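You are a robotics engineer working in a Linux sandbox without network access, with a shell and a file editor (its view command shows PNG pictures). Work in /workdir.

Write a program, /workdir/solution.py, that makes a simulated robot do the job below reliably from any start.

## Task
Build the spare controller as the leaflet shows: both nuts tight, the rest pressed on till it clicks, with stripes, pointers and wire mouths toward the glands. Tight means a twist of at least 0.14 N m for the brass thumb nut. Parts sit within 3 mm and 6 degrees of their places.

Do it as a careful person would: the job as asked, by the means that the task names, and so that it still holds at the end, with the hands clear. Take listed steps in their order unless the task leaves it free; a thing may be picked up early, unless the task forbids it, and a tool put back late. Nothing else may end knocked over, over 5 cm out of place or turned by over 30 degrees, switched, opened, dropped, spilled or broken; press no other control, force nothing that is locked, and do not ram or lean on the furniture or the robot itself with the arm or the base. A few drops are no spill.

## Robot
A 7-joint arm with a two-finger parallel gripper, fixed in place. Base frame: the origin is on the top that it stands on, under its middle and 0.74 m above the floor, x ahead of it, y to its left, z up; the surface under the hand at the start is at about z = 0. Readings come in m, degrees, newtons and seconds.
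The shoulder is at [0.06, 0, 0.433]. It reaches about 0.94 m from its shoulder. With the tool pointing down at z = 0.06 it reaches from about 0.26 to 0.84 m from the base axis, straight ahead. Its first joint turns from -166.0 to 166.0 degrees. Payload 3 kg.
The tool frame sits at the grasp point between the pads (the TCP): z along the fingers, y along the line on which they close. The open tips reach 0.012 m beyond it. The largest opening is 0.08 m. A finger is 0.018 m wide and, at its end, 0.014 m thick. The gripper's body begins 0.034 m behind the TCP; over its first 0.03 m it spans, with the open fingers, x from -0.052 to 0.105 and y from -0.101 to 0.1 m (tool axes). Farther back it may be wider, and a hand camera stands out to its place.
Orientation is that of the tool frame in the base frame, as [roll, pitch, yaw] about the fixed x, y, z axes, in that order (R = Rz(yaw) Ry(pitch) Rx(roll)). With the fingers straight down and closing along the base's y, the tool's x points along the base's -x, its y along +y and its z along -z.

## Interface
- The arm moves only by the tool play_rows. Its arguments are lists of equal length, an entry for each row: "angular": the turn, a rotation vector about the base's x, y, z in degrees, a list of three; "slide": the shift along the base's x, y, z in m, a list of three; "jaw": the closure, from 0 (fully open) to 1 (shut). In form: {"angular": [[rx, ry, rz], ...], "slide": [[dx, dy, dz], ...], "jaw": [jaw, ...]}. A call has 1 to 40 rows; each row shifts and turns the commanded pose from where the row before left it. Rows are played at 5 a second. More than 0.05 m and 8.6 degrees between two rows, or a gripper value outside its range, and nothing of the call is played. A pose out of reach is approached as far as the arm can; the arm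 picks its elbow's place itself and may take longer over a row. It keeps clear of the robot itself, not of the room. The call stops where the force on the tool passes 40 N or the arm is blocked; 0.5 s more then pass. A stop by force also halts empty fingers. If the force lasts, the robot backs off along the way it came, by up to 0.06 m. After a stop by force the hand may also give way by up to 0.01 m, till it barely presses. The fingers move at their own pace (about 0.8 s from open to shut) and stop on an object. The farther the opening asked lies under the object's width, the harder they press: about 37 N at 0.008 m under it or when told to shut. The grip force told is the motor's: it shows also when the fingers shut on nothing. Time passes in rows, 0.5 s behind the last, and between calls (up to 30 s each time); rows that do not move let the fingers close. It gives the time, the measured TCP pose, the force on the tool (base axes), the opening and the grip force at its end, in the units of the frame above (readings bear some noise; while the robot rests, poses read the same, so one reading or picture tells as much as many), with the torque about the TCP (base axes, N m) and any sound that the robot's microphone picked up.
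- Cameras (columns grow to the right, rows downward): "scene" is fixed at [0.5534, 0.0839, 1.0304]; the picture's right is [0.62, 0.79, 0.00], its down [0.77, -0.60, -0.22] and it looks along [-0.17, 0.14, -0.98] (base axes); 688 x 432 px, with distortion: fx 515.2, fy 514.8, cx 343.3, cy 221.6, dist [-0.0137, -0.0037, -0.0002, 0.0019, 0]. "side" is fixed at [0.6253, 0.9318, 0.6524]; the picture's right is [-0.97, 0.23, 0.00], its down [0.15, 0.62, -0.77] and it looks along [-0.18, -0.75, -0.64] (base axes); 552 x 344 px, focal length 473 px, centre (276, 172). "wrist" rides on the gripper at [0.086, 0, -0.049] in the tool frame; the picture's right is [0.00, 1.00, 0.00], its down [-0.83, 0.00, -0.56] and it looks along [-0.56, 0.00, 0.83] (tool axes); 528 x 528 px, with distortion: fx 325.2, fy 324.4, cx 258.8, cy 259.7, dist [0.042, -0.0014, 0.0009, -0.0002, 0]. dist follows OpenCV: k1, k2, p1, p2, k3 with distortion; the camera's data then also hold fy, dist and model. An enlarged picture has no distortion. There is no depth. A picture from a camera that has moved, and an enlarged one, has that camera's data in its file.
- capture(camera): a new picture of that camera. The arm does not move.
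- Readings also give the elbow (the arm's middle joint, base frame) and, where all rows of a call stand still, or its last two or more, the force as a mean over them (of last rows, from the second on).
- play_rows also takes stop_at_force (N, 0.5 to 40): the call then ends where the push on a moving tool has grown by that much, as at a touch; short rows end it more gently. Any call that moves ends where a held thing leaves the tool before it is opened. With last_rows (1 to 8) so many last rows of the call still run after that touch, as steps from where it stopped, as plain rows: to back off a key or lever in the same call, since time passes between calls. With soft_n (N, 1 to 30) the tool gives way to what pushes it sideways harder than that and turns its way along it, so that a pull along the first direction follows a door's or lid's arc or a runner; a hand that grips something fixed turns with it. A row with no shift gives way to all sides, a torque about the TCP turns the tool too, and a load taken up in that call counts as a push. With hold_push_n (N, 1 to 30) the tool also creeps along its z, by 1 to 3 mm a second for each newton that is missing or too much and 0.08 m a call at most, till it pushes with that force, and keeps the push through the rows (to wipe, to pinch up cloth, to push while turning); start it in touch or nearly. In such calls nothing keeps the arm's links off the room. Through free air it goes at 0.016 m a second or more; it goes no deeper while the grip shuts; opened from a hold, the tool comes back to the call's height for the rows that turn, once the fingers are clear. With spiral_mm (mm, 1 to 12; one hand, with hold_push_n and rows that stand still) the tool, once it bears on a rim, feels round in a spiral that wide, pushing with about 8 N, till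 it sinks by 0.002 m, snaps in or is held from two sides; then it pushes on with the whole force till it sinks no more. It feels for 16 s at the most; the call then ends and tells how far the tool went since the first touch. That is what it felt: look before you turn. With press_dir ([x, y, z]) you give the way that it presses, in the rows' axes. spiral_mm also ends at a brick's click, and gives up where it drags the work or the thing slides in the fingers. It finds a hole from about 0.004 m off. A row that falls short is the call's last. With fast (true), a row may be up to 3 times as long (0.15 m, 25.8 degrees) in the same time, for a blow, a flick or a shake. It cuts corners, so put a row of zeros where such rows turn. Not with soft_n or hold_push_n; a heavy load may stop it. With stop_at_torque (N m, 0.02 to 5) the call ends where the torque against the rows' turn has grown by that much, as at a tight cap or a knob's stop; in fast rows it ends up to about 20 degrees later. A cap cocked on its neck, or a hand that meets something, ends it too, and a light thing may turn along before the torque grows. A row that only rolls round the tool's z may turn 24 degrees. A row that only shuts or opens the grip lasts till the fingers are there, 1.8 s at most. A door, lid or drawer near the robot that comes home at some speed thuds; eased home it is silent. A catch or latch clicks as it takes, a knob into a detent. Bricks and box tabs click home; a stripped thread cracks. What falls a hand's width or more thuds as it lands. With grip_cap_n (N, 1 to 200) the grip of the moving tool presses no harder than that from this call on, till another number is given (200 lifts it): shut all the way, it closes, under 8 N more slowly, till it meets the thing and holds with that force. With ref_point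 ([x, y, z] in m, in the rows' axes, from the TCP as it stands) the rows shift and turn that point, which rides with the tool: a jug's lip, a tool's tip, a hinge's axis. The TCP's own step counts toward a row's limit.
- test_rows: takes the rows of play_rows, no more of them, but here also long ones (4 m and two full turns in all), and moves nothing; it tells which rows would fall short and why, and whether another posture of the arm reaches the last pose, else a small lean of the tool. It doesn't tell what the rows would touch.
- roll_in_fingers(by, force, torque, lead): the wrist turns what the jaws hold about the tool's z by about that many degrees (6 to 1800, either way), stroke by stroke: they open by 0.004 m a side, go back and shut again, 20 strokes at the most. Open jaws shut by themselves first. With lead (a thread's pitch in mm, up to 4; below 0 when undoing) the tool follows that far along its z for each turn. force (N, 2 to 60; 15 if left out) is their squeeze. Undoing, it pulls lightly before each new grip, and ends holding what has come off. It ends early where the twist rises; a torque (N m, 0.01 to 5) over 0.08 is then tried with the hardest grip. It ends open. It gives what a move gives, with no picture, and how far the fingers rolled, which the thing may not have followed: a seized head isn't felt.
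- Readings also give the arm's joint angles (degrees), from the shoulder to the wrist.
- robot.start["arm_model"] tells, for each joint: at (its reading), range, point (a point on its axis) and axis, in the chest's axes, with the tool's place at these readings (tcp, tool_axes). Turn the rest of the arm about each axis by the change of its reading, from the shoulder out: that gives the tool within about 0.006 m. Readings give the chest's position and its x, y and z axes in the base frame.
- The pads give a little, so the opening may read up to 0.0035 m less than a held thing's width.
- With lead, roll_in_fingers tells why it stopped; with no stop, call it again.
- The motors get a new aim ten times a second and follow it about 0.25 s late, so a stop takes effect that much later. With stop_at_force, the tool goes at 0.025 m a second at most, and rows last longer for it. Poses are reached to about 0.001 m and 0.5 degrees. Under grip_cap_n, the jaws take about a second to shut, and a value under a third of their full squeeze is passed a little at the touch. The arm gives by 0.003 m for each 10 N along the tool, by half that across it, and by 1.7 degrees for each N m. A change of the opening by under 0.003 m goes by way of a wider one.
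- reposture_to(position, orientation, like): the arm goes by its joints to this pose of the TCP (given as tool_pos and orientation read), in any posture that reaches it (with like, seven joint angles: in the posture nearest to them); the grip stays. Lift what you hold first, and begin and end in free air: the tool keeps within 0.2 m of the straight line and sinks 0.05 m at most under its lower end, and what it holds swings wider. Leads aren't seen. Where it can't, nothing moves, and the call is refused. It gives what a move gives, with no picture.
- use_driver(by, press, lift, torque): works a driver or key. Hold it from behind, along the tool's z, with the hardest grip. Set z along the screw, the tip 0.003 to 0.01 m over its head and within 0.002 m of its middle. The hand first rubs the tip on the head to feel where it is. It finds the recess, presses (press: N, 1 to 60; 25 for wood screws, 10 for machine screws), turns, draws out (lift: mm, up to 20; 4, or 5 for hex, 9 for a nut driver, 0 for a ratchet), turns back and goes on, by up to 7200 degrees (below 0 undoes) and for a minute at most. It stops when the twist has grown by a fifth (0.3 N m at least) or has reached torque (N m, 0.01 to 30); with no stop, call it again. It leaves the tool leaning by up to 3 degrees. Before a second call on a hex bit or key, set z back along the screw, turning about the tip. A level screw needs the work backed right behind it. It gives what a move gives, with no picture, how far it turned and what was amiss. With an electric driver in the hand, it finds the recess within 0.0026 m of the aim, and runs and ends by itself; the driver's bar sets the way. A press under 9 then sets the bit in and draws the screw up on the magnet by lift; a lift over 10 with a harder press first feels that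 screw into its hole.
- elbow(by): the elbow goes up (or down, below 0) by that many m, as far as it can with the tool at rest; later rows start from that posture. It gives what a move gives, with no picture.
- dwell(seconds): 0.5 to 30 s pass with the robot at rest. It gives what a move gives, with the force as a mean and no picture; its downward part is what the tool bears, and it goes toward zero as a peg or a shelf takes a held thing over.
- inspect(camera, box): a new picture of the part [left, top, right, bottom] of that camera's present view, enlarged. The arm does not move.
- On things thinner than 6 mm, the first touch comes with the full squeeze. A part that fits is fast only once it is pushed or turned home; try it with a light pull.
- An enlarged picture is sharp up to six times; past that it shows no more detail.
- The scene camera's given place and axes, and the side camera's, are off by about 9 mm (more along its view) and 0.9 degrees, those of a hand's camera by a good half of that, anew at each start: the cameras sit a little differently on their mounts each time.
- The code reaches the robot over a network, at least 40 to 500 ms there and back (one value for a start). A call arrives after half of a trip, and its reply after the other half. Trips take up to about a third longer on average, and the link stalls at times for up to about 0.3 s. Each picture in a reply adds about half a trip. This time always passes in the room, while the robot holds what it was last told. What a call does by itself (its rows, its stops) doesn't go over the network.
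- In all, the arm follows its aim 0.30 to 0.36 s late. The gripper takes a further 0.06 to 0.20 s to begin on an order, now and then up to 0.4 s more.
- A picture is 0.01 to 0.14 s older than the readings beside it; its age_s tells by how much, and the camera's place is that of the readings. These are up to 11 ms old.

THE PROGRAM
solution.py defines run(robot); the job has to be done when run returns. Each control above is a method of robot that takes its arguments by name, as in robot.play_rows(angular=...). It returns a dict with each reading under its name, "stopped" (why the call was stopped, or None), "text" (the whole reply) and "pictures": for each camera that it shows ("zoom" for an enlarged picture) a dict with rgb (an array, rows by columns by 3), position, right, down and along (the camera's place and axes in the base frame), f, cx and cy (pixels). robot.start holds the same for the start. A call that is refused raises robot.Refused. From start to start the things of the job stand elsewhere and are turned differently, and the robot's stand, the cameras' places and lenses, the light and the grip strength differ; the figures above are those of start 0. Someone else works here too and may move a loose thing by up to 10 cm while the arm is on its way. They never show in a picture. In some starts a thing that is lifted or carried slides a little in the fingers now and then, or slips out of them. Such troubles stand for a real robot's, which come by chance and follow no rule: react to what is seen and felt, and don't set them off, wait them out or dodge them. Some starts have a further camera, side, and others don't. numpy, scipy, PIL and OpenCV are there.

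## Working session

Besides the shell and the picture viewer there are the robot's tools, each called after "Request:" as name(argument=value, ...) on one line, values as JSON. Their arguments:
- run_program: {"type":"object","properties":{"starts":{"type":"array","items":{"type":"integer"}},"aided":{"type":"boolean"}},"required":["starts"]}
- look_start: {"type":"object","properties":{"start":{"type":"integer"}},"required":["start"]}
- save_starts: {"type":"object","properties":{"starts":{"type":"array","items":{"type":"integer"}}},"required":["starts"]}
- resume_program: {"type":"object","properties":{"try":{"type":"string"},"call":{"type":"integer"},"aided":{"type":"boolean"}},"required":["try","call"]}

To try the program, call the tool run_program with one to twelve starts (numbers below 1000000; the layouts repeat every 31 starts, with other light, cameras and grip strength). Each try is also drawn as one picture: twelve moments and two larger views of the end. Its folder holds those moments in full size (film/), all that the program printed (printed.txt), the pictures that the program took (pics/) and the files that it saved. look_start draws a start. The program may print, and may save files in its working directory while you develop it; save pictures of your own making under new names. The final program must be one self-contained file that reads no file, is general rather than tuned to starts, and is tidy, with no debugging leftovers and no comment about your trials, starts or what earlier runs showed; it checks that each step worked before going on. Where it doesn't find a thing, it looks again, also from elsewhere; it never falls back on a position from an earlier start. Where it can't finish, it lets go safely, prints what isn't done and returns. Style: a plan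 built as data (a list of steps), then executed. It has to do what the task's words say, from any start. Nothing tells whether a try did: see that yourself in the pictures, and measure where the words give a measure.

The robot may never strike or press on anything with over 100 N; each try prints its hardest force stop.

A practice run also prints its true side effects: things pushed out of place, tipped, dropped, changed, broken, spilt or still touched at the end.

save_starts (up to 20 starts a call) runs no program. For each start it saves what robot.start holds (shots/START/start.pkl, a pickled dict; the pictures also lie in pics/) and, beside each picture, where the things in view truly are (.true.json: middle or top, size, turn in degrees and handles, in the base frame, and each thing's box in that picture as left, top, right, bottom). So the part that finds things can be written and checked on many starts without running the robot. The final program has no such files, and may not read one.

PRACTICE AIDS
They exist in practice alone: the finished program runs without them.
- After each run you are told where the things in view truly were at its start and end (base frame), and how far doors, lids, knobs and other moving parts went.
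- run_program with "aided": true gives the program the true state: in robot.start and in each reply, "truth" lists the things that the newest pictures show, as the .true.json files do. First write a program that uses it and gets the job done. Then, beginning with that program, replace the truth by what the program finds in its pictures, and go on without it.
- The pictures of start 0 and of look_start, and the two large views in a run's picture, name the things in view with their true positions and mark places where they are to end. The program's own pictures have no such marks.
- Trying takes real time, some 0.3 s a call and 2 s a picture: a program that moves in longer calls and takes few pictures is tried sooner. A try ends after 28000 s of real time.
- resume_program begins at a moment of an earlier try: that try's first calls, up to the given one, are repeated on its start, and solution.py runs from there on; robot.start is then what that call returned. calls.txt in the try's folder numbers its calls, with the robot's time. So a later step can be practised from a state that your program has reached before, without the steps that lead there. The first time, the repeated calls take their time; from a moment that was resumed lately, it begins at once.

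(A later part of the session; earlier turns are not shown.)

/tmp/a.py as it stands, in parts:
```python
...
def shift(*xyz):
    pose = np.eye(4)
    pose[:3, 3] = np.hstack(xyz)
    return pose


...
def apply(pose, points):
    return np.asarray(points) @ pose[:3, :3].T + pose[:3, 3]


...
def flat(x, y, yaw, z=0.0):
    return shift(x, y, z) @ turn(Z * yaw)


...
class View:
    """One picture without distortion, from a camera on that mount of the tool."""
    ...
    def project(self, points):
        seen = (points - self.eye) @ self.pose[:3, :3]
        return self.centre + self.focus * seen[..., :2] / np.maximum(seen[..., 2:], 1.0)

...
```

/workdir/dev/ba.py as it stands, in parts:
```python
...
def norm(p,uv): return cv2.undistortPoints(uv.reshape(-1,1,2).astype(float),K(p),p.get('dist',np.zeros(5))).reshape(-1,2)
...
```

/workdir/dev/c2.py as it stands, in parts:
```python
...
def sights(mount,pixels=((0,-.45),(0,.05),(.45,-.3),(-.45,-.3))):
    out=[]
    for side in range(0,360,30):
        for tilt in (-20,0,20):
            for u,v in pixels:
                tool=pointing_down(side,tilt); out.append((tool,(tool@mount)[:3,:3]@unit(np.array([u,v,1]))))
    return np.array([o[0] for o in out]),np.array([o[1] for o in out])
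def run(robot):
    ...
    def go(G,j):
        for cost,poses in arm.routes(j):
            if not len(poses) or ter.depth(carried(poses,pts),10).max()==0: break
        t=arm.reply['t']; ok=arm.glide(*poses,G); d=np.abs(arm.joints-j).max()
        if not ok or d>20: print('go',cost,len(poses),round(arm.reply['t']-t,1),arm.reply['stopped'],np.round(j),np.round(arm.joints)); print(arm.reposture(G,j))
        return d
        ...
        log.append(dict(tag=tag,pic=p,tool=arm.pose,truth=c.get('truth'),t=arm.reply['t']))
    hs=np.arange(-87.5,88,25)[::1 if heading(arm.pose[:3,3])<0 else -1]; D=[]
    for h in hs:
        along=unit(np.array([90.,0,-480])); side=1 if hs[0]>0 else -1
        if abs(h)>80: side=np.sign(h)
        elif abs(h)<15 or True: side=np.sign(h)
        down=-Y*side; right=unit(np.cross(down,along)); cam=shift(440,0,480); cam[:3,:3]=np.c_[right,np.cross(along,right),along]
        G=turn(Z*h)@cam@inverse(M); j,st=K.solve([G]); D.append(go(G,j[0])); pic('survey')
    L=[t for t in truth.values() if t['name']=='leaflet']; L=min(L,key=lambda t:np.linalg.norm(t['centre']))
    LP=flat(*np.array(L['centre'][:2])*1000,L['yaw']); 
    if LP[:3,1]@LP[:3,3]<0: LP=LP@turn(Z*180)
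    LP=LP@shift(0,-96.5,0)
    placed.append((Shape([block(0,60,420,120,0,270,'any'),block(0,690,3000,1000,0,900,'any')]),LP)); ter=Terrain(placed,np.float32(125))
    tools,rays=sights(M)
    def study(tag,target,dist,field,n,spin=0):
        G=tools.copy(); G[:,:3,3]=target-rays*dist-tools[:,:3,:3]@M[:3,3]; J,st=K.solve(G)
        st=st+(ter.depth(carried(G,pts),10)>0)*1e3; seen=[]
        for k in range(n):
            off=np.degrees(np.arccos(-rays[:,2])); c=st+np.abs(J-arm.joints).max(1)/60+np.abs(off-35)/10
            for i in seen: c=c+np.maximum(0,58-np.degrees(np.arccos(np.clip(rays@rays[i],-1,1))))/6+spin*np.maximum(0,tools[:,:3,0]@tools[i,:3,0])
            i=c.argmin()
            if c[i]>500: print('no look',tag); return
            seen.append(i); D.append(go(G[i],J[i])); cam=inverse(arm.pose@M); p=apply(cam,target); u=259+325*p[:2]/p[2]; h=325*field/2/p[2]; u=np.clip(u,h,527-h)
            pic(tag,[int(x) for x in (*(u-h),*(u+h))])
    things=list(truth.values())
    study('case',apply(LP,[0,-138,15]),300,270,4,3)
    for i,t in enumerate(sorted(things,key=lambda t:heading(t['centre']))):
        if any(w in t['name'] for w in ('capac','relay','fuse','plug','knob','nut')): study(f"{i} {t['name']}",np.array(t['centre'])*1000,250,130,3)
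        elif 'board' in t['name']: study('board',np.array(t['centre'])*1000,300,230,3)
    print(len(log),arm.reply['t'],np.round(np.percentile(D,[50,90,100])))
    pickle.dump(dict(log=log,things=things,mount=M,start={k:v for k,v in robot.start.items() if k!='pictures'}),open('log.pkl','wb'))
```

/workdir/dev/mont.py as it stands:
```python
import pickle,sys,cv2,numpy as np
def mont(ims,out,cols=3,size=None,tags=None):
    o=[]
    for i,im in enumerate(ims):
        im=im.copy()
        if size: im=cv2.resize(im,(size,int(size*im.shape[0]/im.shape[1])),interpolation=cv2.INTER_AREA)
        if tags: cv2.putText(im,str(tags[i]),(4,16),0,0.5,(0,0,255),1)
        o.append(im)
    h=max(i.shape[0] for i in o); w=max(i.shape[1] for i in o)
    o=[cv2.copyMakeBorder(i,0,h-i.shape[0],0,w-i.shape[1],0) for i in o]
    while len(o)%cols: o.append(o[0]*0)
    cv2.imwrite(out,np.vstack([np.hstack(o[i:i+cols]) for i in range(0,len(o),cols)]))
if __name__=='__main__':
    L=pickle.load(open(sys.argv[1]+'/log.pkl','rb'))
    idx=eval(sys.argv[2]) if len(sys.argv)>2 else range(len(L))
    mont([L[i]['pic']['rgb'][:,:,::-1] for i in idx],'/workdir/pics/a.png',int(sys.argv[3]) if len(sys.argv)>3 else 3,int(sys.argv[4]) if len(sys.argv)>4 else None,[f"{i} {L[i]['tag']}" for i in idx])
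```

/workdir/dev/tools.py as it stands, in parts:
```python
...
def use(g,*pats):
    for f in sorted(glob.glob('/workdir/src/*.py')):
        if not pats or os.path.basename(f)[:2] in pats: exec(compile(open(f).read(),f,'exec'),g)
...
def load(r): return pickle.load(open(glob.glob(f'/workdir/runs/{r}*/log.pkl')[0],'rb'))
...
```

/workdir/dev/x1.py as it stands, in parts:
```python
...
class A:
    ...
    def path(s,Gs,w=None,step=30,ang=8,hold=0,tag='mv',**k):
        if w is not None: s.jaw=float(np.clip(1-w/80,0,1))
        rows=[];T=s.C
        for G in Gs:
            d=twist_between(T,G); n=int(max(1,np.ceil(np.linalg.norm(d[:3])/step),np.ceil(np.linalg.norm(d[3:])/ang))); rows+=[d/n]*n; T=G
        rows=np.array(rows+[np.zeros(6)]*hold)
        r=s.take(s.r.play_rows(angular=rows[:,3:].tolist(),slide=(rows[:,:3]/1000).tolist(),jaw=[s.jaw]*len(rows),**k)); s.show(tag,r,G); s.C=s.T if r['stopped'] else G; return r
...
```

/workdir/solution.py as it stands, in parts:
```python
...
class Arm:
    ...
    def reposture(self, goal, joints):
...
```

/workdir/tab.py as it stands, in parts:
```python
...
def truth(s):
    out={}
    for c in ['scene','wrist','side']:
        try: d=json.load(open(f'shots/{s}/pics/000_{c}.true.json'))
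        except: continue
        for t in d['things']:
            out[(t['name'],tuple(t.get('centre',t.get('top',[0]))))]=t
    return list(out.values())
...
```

View /tmp/a.png

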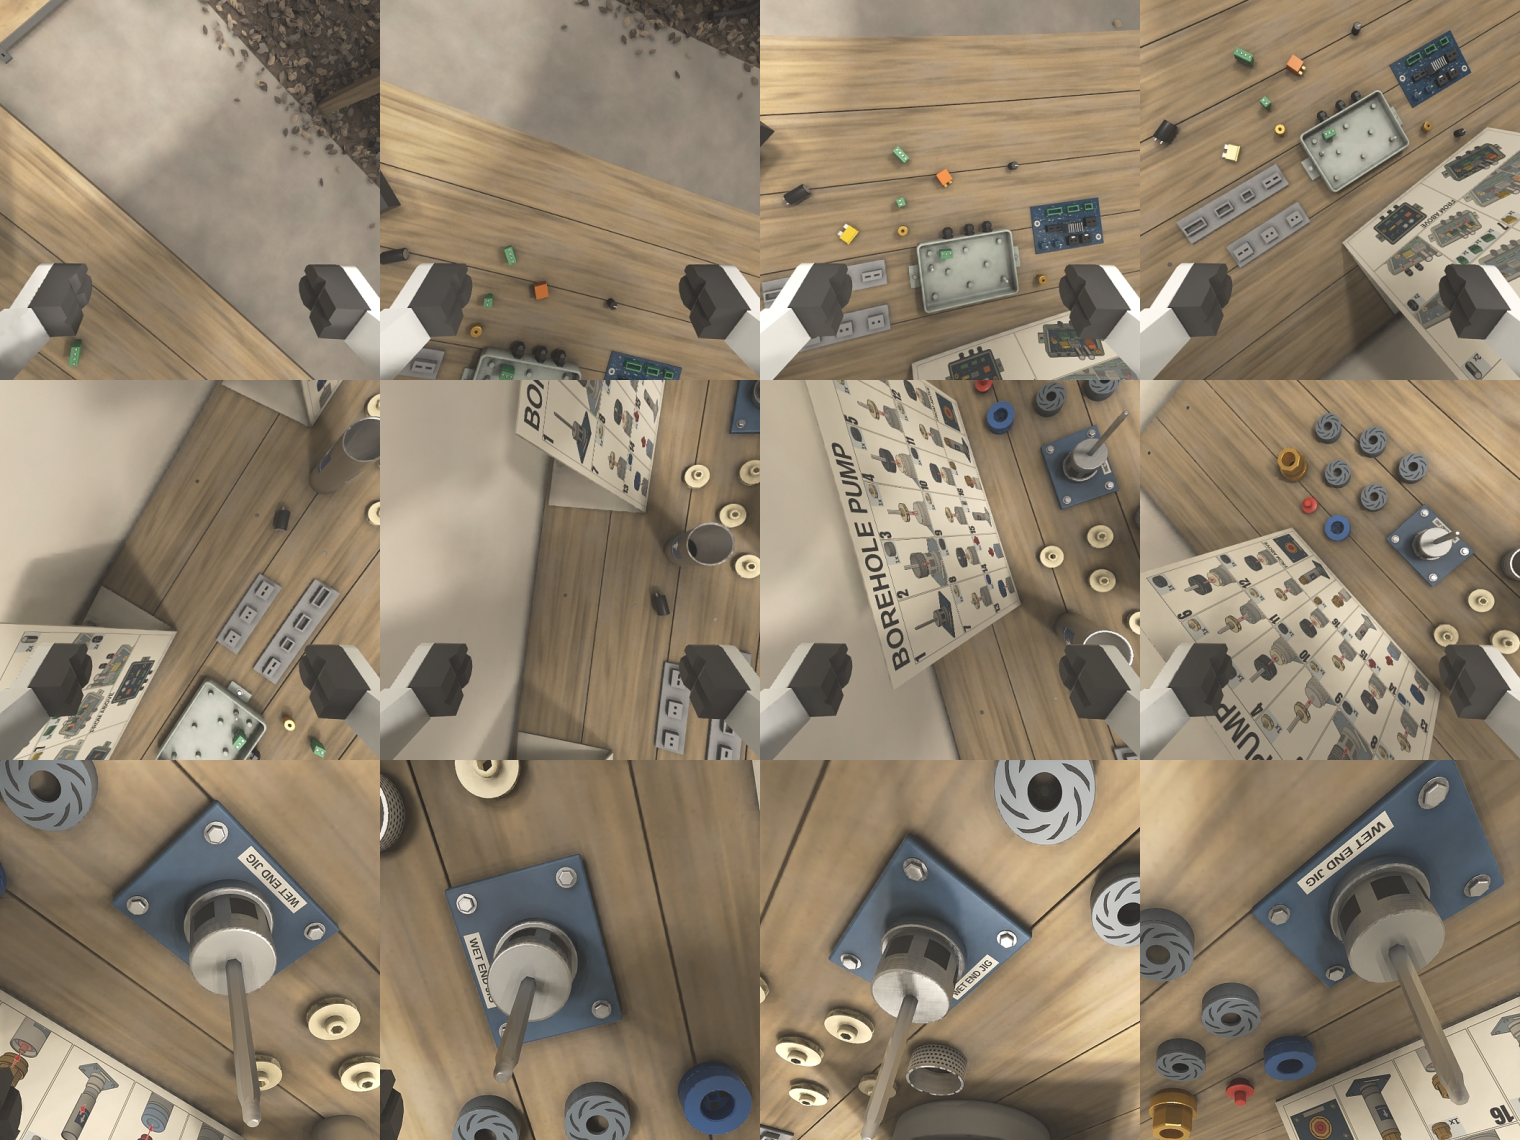

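View /tmp/b.png

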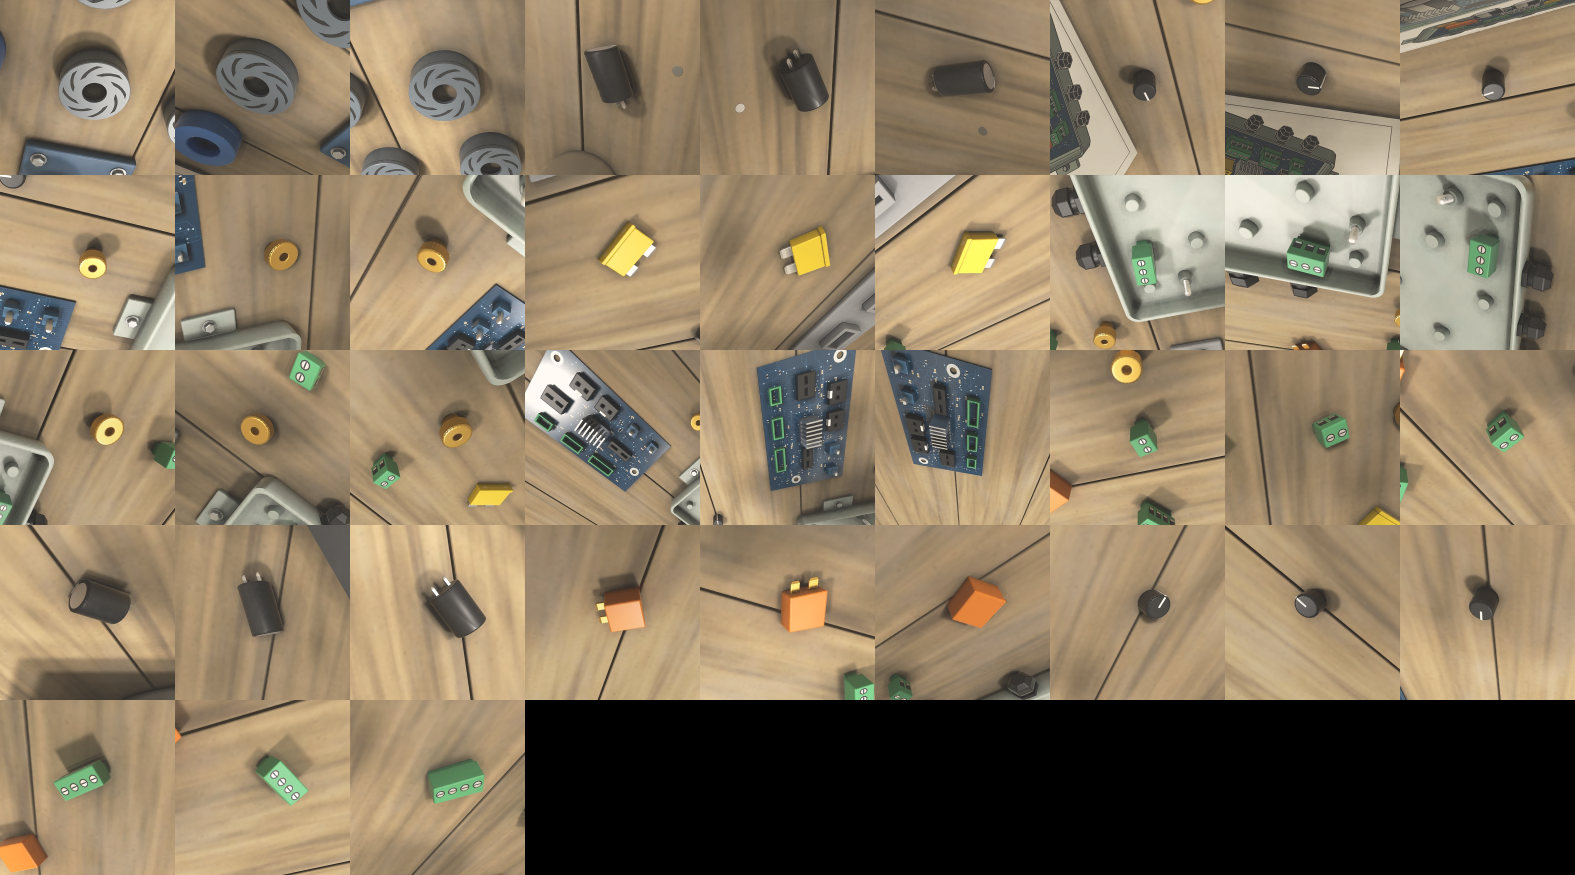

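```bash
cd /workdir; python - <<'E'
s=open('dev/c2.py').read()
s=s.replace("L=min(L,key=lambda t:np.linalg.norm(t['centre']))","mid=np.mean([t['centre'] for t in truth.values() if 'thumb nut' in t['name'] or 'knob' in t['name'] or 'circuit' in t['name']],0); L=min(L,key=lambda t:np.linalg.norm(t['centre']-mid))")
s=s.replace("('capac','relay','fuse','plug','knob','nut')","('capac','relay','blade fuse','terminal plug','control knob','thumb nut')")
s=s.replace("if not ok or d>20: print('go',cost,len(poses),round(arm.reply['t']-t,1),arm.reply['stopped'],np.round(j),np.round(arm.joints)); print(arm.reposture(G,j))","""if not ok: print('go',cost,len(poses),round(arm.reply['t']-t,1),arm.reply['stopped'],np.round(j),np.round(arm.joints))
        if not ok or d>45:
            if not arm.reposture(G,j): print('refused')""")
s=s.replace("np.abs(J-arm.joints).max(1)/60","np.abs(J-last[0]).max(1)/30").replace("seen.append(i); D.append","seen.append(i); last[0]=J[i]; D.append").replace("tools,rays=sights(M)","tools,rays=sights(M); last=[arm.joints]")
open('dev/c2.py','w').write(s)
E
(cat src/01* src/02* src/03* src/04* src/05* src/06*; cat dev/c2.py) > solution.py
```

```text
(no output)
```

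Request:
run_program(starts=[64,65,66,67,68,69,70,71,72,73], aided=true)

```text
start 64: the program ran to its end; ended at 212 s after 100 calls; force stops 0; side effects: none; picture: runs/019_start64/film.png
truly, at the start (base frame, m): circuit board middle [0.477, 0.136, 0.013], turned -177.0 degrees; capacitor middle [0.465, 0.3, 0.019], turned -158.0 degrees; capacitor middle [0.776, 0.136, 0.011], turned 98.0 degrees; relay middle [0.595, 0.079, 0.009], turned -1.0 degrees; blade fuse middle [0.199, 0.214, 0.004], turned 33.0 degrees; two-way terminal plug middle [0.677, 0.463, 0.012], turned -169.0 degrees; three-way terminal plug middle [0.607, 0.218, 0.007], turned -6.0 degrees; four-way terminal plug middle [0.641, 0.199, 0.012], turned -36.0 degrees; control knob middle [0.266, 0.338, 0.009], turned -48.0 degrees; control knob middle [0.215, 0.382, 0.009], turned 173.0 degrees; brass thumb nut middle [0.533, 0.262, 0.01], turned 29.0 degrees; brass thumb nut middle [0.515, 0.387, 0.01], turned -8.0 degrees; leaflet middle [0.431, 0.525, 0.133], turned -2.0 degrees; short parts holder middle [0.65, 0.35, 0.007], turned 0.0 degrees; long parts holder middle [0.686, 0.274, 0.007], turned 7.0 degrees
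truly, at the end (base frame, m): circuit board middle [0.477, 0.136, 0.013], turned -177.0 degrees; capacitor middle [0.465, 0.3, 0.019], turned -158.0 degrees; capacitor middle [0.776, 0.136, 0.011], turned 98.0 degrees; relay middle [0.595, 0.079, 0.009], turned -1.0 degrees; blade fuse middle [0.199, 0.214, 0.004], turned 33.0 degrees; two-way terminal plug middle [0.677, 0.463, 0.012], turned -169.0 degrees; three-way terminal plug middle [0.607, 0.218, 0.007], turned -6.0 degrees; four-way terminal plug middle [0.641, 0.199, 0.012], turned -36.0 degrees; control knob middle [0.266, 0.338, 0.009], turned -48.0 degrees; control knob middle [0.215, 0.382, 0.009], turned 173.0 degrees; brass thumb nut middle [0.533, 0.262, 0.01], turned 29.0 degrees; brass thumb nut middle [0.515, 0.387, 0.01], turned -8.0 degrees; leaflet middle [0.431, 0.525, 0.133], turned -2.0 degrees; short parts holder middle [0.65, 0.35, 0.007], turned 0.0 degrees
48 211.5 [14. 36. 46.]

start 65: the program ran to its end; ended at 225 s after 98 calls; force stops 0; side effects: none; picture: runs/019_start65/film.png
truly, at the start (base frame, m): circuit board middle [0.155, 0.387, 0.013], turned -179.0 degrees; capacitor middle [0.28, 0.248, 0.011], turned -15.0 degrees; capacitor middle [0.412, 0.384, 0.019], turned -96.0 degrees; relay middle [0.653, 0.463, 0.012], turned -157.0 degrees; blade fuse middle [0.637, 0.198, 0.004], turned 112.0 degrees; two-way terminal plug middle [0.389, 0.343, 0.02], turned 91.0 degrees; three-way terminal plug middle [0.522, 0.289, 0.012], turned 152.0 degrees; four-way terminal plug middle [0.384, 0.149, 0.012], turned -41.0 degrees; control knob middle [0.509, 0.223, 0.009], turned -155.0 degrees; control knob middle [0.395, 0.456, 0.009], turned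 -146.0 degrees; brass thumb nut middle [0.329, 0.461, 0.01], turned 92.0 degrees; brass thumb nut middle [0.462, 0.149, 0.01], turned -55.0 degrees; leaflet middle [0.489, 0.589, 0.133], turned -2.0 degrees; short parts holder middle [0.601, 0.43, 0.007], turned -11.0 degrees
truly, at the end (base frame, m): circuit board middle [0.155, 0.387, 0.013], turned -179.0 degrees; capacitor middle [0.28, 0.248, 0.011], turned -15.0 degrees; capacitor middle [0.412, 0.384, 0.019], turned -96.0 degrees; relay middle [0.653, 0.463, 0.012], turned -157.0 degrees; blade fuse middle [0.637, 0.198, 0.004], turned 112.0 degrees; two-way terminal plug middle [0.389, 0.343, 0.02], turned 91.0 degrees; three-way terminal plug middle [0.522, 0.289, 0.012], turned 152.0 degrees; four-way terminal plug middle [0.384, 0.149, 0.012], turned -41.0 degrees; control knob middle [0.509, 0.223, 0.009], turned -155.0 degrees; control knob middle [0.395, 0.456, 0.009], turned -146.0 degrees; brass thumb nut middle [0.329, 0.461, 0.01], turned 92.0 degrees; brass thumb nut middle [0.462, 0.149, 0.01], turned -55.0 degrees; leaflet middle [0.489, 0.589, 0.133], turned -2.0 degrees
48 224.0 [15. 32. 54.]

start 66: the program ran to its end; ended at 228 s after 98 calls; force stops 0; side effects: none; picture: runs/019_start66/film.png
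truly, at the start (base frame, m): circuit board middle [0.122, 0.279, 0.013], turned -4.0 degrees; capacitor middle [0.457, 0.174, 0.011], turned 40.0 degrees; capacitor middle [0.462, 0.07, 0.011], turned -168.0 degrees; relay middle [0.395, 0.244, 0.017], turned -179.0 degrees; blade fuse middle [0.711, 0.258, 0.007], turned -128.0 degrees; two-way terminal plug middle [0.41, 0.146, 0.012], turned 136.0 degrees; three-way terminal plug middle [0.646, 0.225, 0.018], turned 66.0 degrees; four-way terminal plug middle [0.485, 0.369, 0.012], turned -154.0 degrees; control knob middle [0.136, 0.528, 0.009], turned 138.0 degrees; control knob middle [0.278, 0.383, 0.009], turned 124.0 degrees; brass thumb nut middle [0.226, 0.162, 0.01], turned -132.0 degrees; brass thumb nut middle [0.371, 0.138, 0.01], turned -15.0 degrees; long parts holder middle [0.594, 0.232, 0.007], turned 14.0 degrees
truly, at the end (base frame, m): circuit board middle [0.122, 0.279, 0.013], turned -4.0 degrees; capacitor middle [0.457, 0.174, 0.011], turned 40.0 degrees; capacitor middle [0.462, 0.07, 0.011], turned -168.0 degrees; relay middle [0.395, 0.244, 0.017], turned -179.0 degrees; blade fuse middle [0.711, 0.258, 0.007], turned -128.0 degrees; two-way terminal plug middle [0.41, 0.146, 0.012], turned 136.0 degrees; three-way terminal plug middle [0.646, 0.225, 0.018], turned 66.0 degrees; four-way terminal plug middle [0.485, 0.369, 0.012], turned -154.0 degrees; control knob middle [0.136, 0.528, 0.009], turned 138.0 degrees; control knob middle [0.278, 0.383, 0.009], turned 124.0 degrees; brass thumb nut middle [0.226, 0.162, 0.01], turned -132.0 degrees; brass thumb nut middle [0.371, 0.138, 0.01], turned -15.0 degrees; leaflet middle [0.385, 0.528, 0.133], turned 4.0 degrees
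48 226.9 [11. 36. 73.]

start 67: the program ran to its end; ended at 218 s after 99 calls; force stops 0; side effects: none; picture: runs/019_start67/film.png
truly, at the start (base frame, m): circuit board middle [0.414, 0.146, 0.013], turned -90.0 degrees; capacitor middle [0.232, 0.356, 0.011], turned 168.0 degrees; capacitor middle [0.776, 0.218, 0.011], turned -96.0 degrees; relay middle [0.513, 0.141, 0.009], turned -141.0 degrees; blade fuse middle [0.755, 0.446, 0.004], turned 118.0 degrees; two-way terminal plug middle [0.489, 0.31, 0.02], turned -67.0 degrees; three-way terminal plug middle [0.826, 0.287, 0.012], turned -179.0 degrees; four-way terminal plug middle [0.517, 0.389, 0.012], turned 92.0 degrees; control knob middle [0.058, 0.407, 0.009], turned 19.0 degrees; control knob middle [0.351, 0.439, 0.009], turned -148.0 degrees; brass thumb nut middle [0.5, 0.231, 0.01], turned -28.0 degrees; brass thumb nut middle [0.56, 0.203, 0.01], turned -83.0 degrees; leaflet middle [0.463, 0.595, 0.133], turned 1.0 degrees; short parts holder middle [0.65, 0.4, 0.007], turned 0.0 degrees; long parts holder middle [0.67, 0.315, 0.007], turned 0.0 degrees
truly, at the end (base frame, m): circuit board middle [0.414, 0.146, 0.013], turned -90.0 degrees; capacitor middle [0.232, 0.356, 0.011], turned 168.0 degrees; capacitor middle [0.776, 0.218, 0.011], turned -96.0 degrees; relay middle [0.513, 0.141, 0.009], turned -141.0 degrees; blade fuse middle [0.755, 0.446, 0.004], turned 118.0 degrees; two-way terminal plug middle [0.489, 0.31, 0.02], turned -67.0 degrees; three-way terminal plug middle [0.826, 0.287, 0.012], turned -179.0 degrees; four-way terminal plug middle [0.517, 0.389, 0.012], turned 92.0 degrees; control knob middle [0.058, 0.407, 0.009], turned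 19.0 degrees; control knob middle [0.351, 0.439, 0.009], turned -148.0 degrees; brass thumb nut middle [0.5, 0.231, 0.01], turned -28.0 degrees; brass thumb nut middle [0.56, 0.203, 0.01], turned -83.0 degrees; leaflet middle [0.463, 0.595, 0.133], turned 1.0 degrees
48 217.7 [11. 29. 52.]

start 68: the program ran to its end; ended at 201 s after 100 calls; force stops 0; side effects: none; picture: runs/019_start68/film.png
truly, at the start (base frame, m): circuit board middle [0.231, 0.663, 0.013], turned -114.0 degrees; capacitor middle [0.217, 0.24, 0.011], turned -149.0 degrees; capacitor middle [0.461, 0.337, 0.011], turned -46.0 degrees; relay middle [0.407, -0.012, 0.009], turned 153.0 degrees; blade fuse middle [0.22, 0.491, 0.004], turned -179.0 degrees; two-way terminal plug middle [0.192, 0.427, 0.012], turned 116.0 degrees; three-way terminal plug middle [0.355, 0.418, 0.02], turned 40.0 degrees; four-way terminal plug middle [0.23, 0.324, 0.012], turned 108.0 degrees; control knob middle [0.464, 0.42, 0.009], turned 3.0 degrees; control knob middle [0.45, 0.727, 0.009], turned 82.0 degrees; brass thumb nut middle [0.237, 0.137, 0.01], turned 50.0 degrees; brass thumb nut middle [0.449, 0.354, 0.01], turned -84.0 degrees
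truly, at the end (base frame, m): circuit board middle [0.231, 0.663, 0.013], turned -114.0 degrees; capacitor middle [0.217, 0.24, 0.011], turned -149.0 degrees; capacitor middle [0.461, 0.337, 0.011], turned -46.0 degrees; relay middle [0.407, -0.012, 0.009], turned 153.0 degrees; blade fuse middle [0.22, 0.491, 0.004], turned -179.0 degrees; two-way terminal plug middle [0.192, 0.427, 0.012], turned 116.0 degrees; three-way terminal plug middle [0.355, 0.418, 0.02], turned 40.0 degrees; four-way terminal plug middle [0.23, 0.324, 0.012], turned 108.0 degrees; control knob middle [0.464, 0.42, 0.009], turned 3.0 degrees; control knob middle [0.45, 0.727, 0.009], turned 82.0 degrees; brass thumb nut middle [0.237, 0.137, 0.01], turned 50.0 degrees; brass thumb nut middle [0.449, 0.354, 0.01], turned -84.0 degrees; long parts holder middle [0.315, 0.18, 0.007], turned -90.0 degrees; leaflet middle [0.589, 0.44, 0.133], turned -90.0 degrees
48 201.3 [15. 39. 69.]

start 69: the program ran to its end; ended at 187 s after 98 calls; force stops 0; side effects: none; picture: runs/019_start69/film.png
truly, at the start (base frame, m): circuit board middle [0.126, 0.349, 0.013], turned -26.0 degrees; capacitor middle [0.37, 0.333, 0.011], turned 47.0 degrees; capacitor middle [0.713, 0.383, 0.011], turned 66.0 degrees; relay middle [0.474, 0.196, 0.02], turned -100.0 degrees; blade fuse middle [0.378, 0.268, 0.022], turned 70.0 degrees; two-way terminal plug middle [0.511, 0.068, 0.012], turned 51.0 degrees; three-way terminal plug middle [0.651, 0.054, 0.012], turned 82.0 degrees; four-way terminal plug middle [0.765, 0.14, 0.012], turned -31.0 degrees; control knob middle [0.463, 0.125, 0.009], turned 34.0 degrees; control knob middle [0.253, 0.299, 0.009], turned 158.0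 degrees; brass thumb nut middle [0.289, 0.094, 0.01], turned 32.0 degrees; brass thumb nut middle [0.591, 0.136, 0.01], turned -78.0 degrees; leaflet middle [0.46, 0.489, 0.133], turned 0.0 degrees
truly, at the end (base frame, m): circuit board middle [0.126, 0.349, 0.013], turned -26.0 degrees; capacitor middle [0.37, 0.333, 0.011], turned 47.0 degrees; capacitor middle [0.713, 0.383, 0.011], turned 66.0 degrees; relay middle [0.474, 0.196, 0.02], turned -100.0 degrees; blade fuse middle [0.378, 0.268, 0.022], turned 70.0 degrees; two-way terminal plug middle [0.511, 0.068, 0.012], turned 51.0 degrees; three-way terminal plug middle [0.651, 0.054, 0.012], turned 82.0 degrees; four-way terminal plug middle [0.765, 0.14, 0.012], turned -31.0 degrees; control knob middle [0.463, 0.125, 0.009], turned 34.0 degrees; control knob middle [0.253, 0.299, 0.009], turned 158.0 degrees; brass thumb nut middle [0.289, 0.094, 0.01], turned 32.0 degrees; brass thumb nut middle [0.591, 0.136, 0.01], turned -78.0 degrees; leaflet middle [0.46, 0.489, 0.133], turned 0.0 degrees
48 186.8 [14. 29. 57.]

start 70: the program ran to its end; ended at 211 s after 96 calls; force stops 0; side effects: none; picture: runs/019_start70/film.png
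truly, at the start (base frame, m): circuit board middle [0.295, 0.177, 0.013], turned -140.0 degrees; capacitor middle [0.45, -0.104, 0.019], turned 83.0 degrees; capacitor middle [0.351, -0.158, 0.011], turned -98.0 degrees; relay middle [0.839, -0.263, 0.009], turned -170.0 degrees; blade fuse middle [0.445, -0.201, 0.004], turned -179.0 degrees; two-way terminal plug middle [0.588, -0.401, 0.012], turned 175.0 degrees; three-way terminal plug middle [0.375, -0.2, 0.012], turned -69.0 degrees; four-way terminal plug middle [0.567, -0.335, 0.012], turned 149.0 degrees; control knob middle [0.585, -0.06, 0.009], turned 84.0 degrees; control knob middle [0.398, -0.161, 0.009], turned 31.0 degrees; brass thumb nut middle [0.495, -0.238, 0.01], turned -133.0 degrees; brass thumb nut middle [0.542, 0.047, 0.01], turned 44.0 degrees; leaflet middle [0.646, 0.127, 0.133], turned -45.0 degrees; short parts holder middle [0.672, -0.177, 0.007], turned -45.0 degrees; long parts holder middle [0.626, -0.251, 0.007], turned -45.0 degrees
truly, at the end (base frame, m): circuit board middle [0.295, 0.177, 0.013], turned -140.0 degrees; capacitor middle [0.45, -0.104, 0.019], turned 83.0 degrees; capacitor middle [0.351, -0.158, 0.011], turned -98.0 degrees; relay middle [0.839, -0.263, 0.009], turned -170.0 degrees; blade fuse middle [0.445, -0.201, 0.004], turned -179.0 degrees; two-way terminal plug middle [0.588, -0.401, 0.012], turned 175.0 degrees; three-way terminal plug middle [0.375, -0.2, 0.012], turned -69.0 degrees; four-way terminal plug middle [0.567, -0.335, 0.012], turned 149.0 degrees; control knob middle [0.585, -0.06, 0.009], turned 84.0 degrees; control knob middle [0.398, -0.161, 0.009], turned 31.0 degrees; brass thumb nut middle [0.495, -0.238, 0.01], turned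 -133.0 degrees; brass thumb nut middle [0.542, 0.047, 0.01], turned 44.0 degrees
48 210.3 [24. 37. 45.]

start 71: the program ran to its end; ended at 194 s after 97 calls; force stops 0; side effects: none; picture: runs/019_start71/film.png
truly, at the start (base frame, m): circuit board middle [0.2, 0.291, 0.013], turned -123.0 degrees; capacitor middle [0.433, 0.119, 0.011], turned -175.0 degrees; capacitor middle [0.613, 0.177, 0.011], turned 172.0 degrees; relay middle [0.617, 0.381, 0.016], turned 73.0 degrees; blade fuse middle [0.535, 0.165, 0.004], turned 20.0 degrees; two-way terminal plug middle [0.506, 0.187, 0.007], turned 14.0 degrees; three-way terminal plug middle [0.435, 0.398, 0.012], turned -1.0 degrees; four-way terminal plug middle [0.73, 0.129, 0.012], turned -85.0 degrees; control knob middle [0.332, 0.185, 0.009], turned 168.0 degrees; control knob middle [0.285, 0.095, 0.009], turned -13.0 degrees; brass thumb nut middle [0.383, 0.096, 0.01], turned 127.0 degrees; brass thumb nut middle [0.515, 0.039, 0.01], turned 131.0 degrees; leaflet middle [0.44, 0.54, 0.133], turned -2.0 degrees
truly, at the end (base frame, m): circuit board middle [0.2, 0.291, 0.013], turned -123.0 degrees; capacitor middle [0.433, 0.119, 0.011], turned -175.0 degrees; capacitor middle [0.613, 0.177, 0.011], turned 172.0 degrees; relay middle [0.617, 0.381, 0.016], turned 73.0 degrees; blade fuse middle [0.535, 0.165, 0.004], turned 20.0 degrees; two-way terminal plug middle [0.506, 0.187, 0.007], turned 14.0 degrees; three-way terminal plug middle [0.435, 0.398, 0.012], turned -1.0 degrees; four-way terminal plug middle [0.73, 0.129, 0.012], turned -85.0 degrees; control knob middle [0.332, 0.185, 0.009], turned 168.0 degrees; control knob middle [0.285, 0.095, 0.009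], turned -13.0 degrees; brass thumb nut middle [0.383, 0.096, 0.01], turned 127.0 degrees; brass thumb nut middle [0.515, 0.039, 0.01], turned 131.0 degrees; leaflet middle [0.44, 0.54, 0.133], turned -2.0 degrees; short parts holder middle [0.676, 0.348, 0.007], turned 0.0 degrees; long parts holder middle [0.67, 0.265, 0.007], turned 0.0 degrees
48 193.8 [17. 33. 53.]

start 72: the program ran to its end; ended at 197 s after 99 calls; force stops 0; side effects: none; picture: runs/019_start72/film.png
truly, at the start (base frame, m): circuit board middle [0.777, 0.379, 0.013], turned -116.0 degrees; capacitor middle [0.3, 0.132, 0.011], turned -85.0 degrees; capacitor middle [0.306, -0.188, 0.011], turned -125.0 degrees; relay middle [0.399, 0.057, 0.009], turned -24.0 degrees; blade fuse middle [0.483, 0.367, 0.004], turned -153.0 degrees; two-way terminal plug middle [0.242, -0.063, 0.012], turned 19.0 degrees; three-way terminal plug middle [0.317, -0.124, 0.012], turned 10.0 degrees; four-way terminal plug middle [0.321, 0.067, 0.012], turned -41.0 degrees; control knob middle [0.816, 0.235, 0.009], turned -159.0 degrees; control knob middle [0.524, 0.231, 0.009], turned 73.0 degrees; brass thumb nut middle [0.711, 0.132, 0.01], turned 141.0 degrees; brass thumb nut middle [0.379, 0.127, 0.01], turned 106.0 degrees; long parts holder middle [0.421, -0.025, 0.007], turned -135.0 degrees; short parts holder middle [0.495, -0.071, 0.007], turned -135.0 degrees; leaflet middle [0.78, -0.053, 0.133], turned -137.0 degrees
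truly, at the end (base frame, m): circuit board middle [0.777, 0.379, 0.013], turned -116.0 degrees; capacitor middle [0.3, 0.132, 0.011], turned -85.0 degrees; capacitor middle [0.306, -0.188, 0.011], turned -125.0 degrees; relay middle [0.399, 0.057, 0.009], turned -24.0 degrees; blade fuse middle [0.483, 0.367, 0.004], turned -153.0 degrees; two-way terminal plug middle [0.242, -0.063, 0.012], turned 19.0 degrees; three-way terminal plug middle [0.317, -0.124, 0.012], turned 10.0 degrees; four-way terminal plug middle [0.321, 0.067, 0.012], turned -41.0 degrees; control knob middle [0.816, 0.235, 0.009], turned -159.0 degrees; control knob middle [0.524, 0.231, 0.009], turned 73.0 degrees; brass thumb nut middle [0.711, 0.132, 0.01], turned 141.0 degrees; brass thumb nut middle [0.379, 0.127, 0.01], turned 106.0 degrees; long parts holder middle [0.421, -0.025, 0.007], turned -135.0 degrees
48 196.5 [11. 37. 53.]

start 73: the program ran to its end; ended at 204 s after 101 calls; force stops 0; side effects: none; picture: runs/019_start73/film.png
truly, at the start (base frame, m): circuit board middle [0.067, 0.293, 0.013], turned 30.0 degrees; capacitor middle [0.202, 0.402, 0.011], turned -178.0 degrees; capacitor middle [0.654, 0.511, 0.011], turned -170.0 degrees; relay middle [0.688, 0.459, 0.009], turned -139.0 degrees; blade fuse middle [0.556, 0.337, 0.008], turned 95.0 degrees; two-way terminal plug middle [0.252, 0.311, 0.02], turned 160.0 degrees; three-way terminal plug middle [0.264, 0.351, 0.02], turned 179.0 degrees; four-way terminal plug middle [0.583, 0.454, 0.012], turned -162.0 degrees; control knob middle [0.336, 0.221, 0.009], turned -176.0 degrees; control knob middle [0.018, 0.474, 0.009], turned 117.0 degrees; brass thumb nut middle [-0.003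, 0.518, 0.01], turned -177.0 degrees; brass thumb nut middle [0.475, 0.073, 0.01], turned 67.0 degrees; long parts holder middle [0.606, 0.306, 0.007], turned 3.0 degrees; short parts holder middle [0.55, 0.4, 0.007], turned 0.0 degrees; leaflet middle [0.315, 0.585, 0.133], turned -2.0 degrees
truly, at the end (base frame, m): circuit board middle [0.067, 0.293, 0.013], turned 30.0 degrees; capacitor middle [0.202, 0.402, 0.011], turned -178.0 degrees; capacitor middle [0.654, 0.511, 0.011], turned -170.0 degrees; relay middle [0.688, 0.459, 0.009], turned -139.0 degrees; blade fuse middle [0.556, 0.337, 0.008], turned 95.0 degrees; two-way terminal plug middle [0.252, 0.311, 0.02], turned 160.0 degrees; three-way terminal plug middle [0.264, 0.351, 0.02], turned 179.0 degrees; four-way terminal plug middle [0.583, 0.454, 0.012], turned -162.0 degrees; control knob middle [0.336, 0.221, 0.009], turned -176.0 degrees; control knob middle [0.018, 0.474, 0.009], turned 117.0 degrees; brass thumb nut middle [-0.003, 0.518, 0.01], turned -177.0 degrees; brass thumb nut middle [0.475, 0.073, 0.01], turned 67.0 degrees; leaflet middle [0.315, 0.585, 0.133], turned -2.0 degrees
refused
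48 204.2 [13. 43. 97.]
```

```bash
cd /workdir; cat > dev/d.py <<'E'
import sys; sys.path.insert(0,'/workdir/dev')
from tools import *
use(globals(),'04','05')
RUNS=sorted(os.path.basename(os.path.dirname(p)) for p in glob.glob('/workdir/runs/0[12]*/log.pkl') if os.path.basename(os.path.dirname(p))[:3] in ('019','020','021'))
def leaflet_true(D):
    T=D['things']; mid=np.mean([t['centre'] for t in T if 'thumb nut' in t['name'] or 'knob' in t['name'] or 'circuit' in t['name']],0)
    L=min([t for t in T if t['name']=='leaflet'],key=lambda t:np.linalg.norm(t['centre']-mid)); LP=flat(*np.array(L['centre'][:2])*1000,L['yaw'])
    return LP@shift(0,-96.5,0)
E
cat > dev/v2.py <<'E'
from d import *
def grid(ims,n,s):
    ims=[cv2.resize(i,(s,s),interpolation=cv2.INTER_AREA) for i in ims]; ims+=[ims[0]*0]*(-len(ims)%n)
    return np.vstack([np.hstack(ims[i:i+n]) for i in range(0,len(ims),n)])
ims=[];caps=[]
for r in RUNS:
    D=load(r); L=D['log']; LP=leaflet_true(D); c=apply(LP,[0,-138,0])
    S=[View(l['pic'],l['tool'],D['mount']) for l in L if l['tag']=='survey']
    ims.append(min(S,key=lambda v:np.linalg.norm(v.project(c)-[260,200])).rgb[:,:,::-1]); ims.append([l for l in L if l['tag']=='case'][0]['pic']['rgb'][:,:,::-1])
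    caps+=[l['pic']['rgb'][130:400,130:400,::-1] for l in L if 'capac' in l['tag']]
cv2.imwrite('/tmp/a.png',grid(ims,5,310)); cv2.imwrite('/tmp/b.png',grid(caps,12,130))
E
python dev/v2.py
```

```text
(no output)
```

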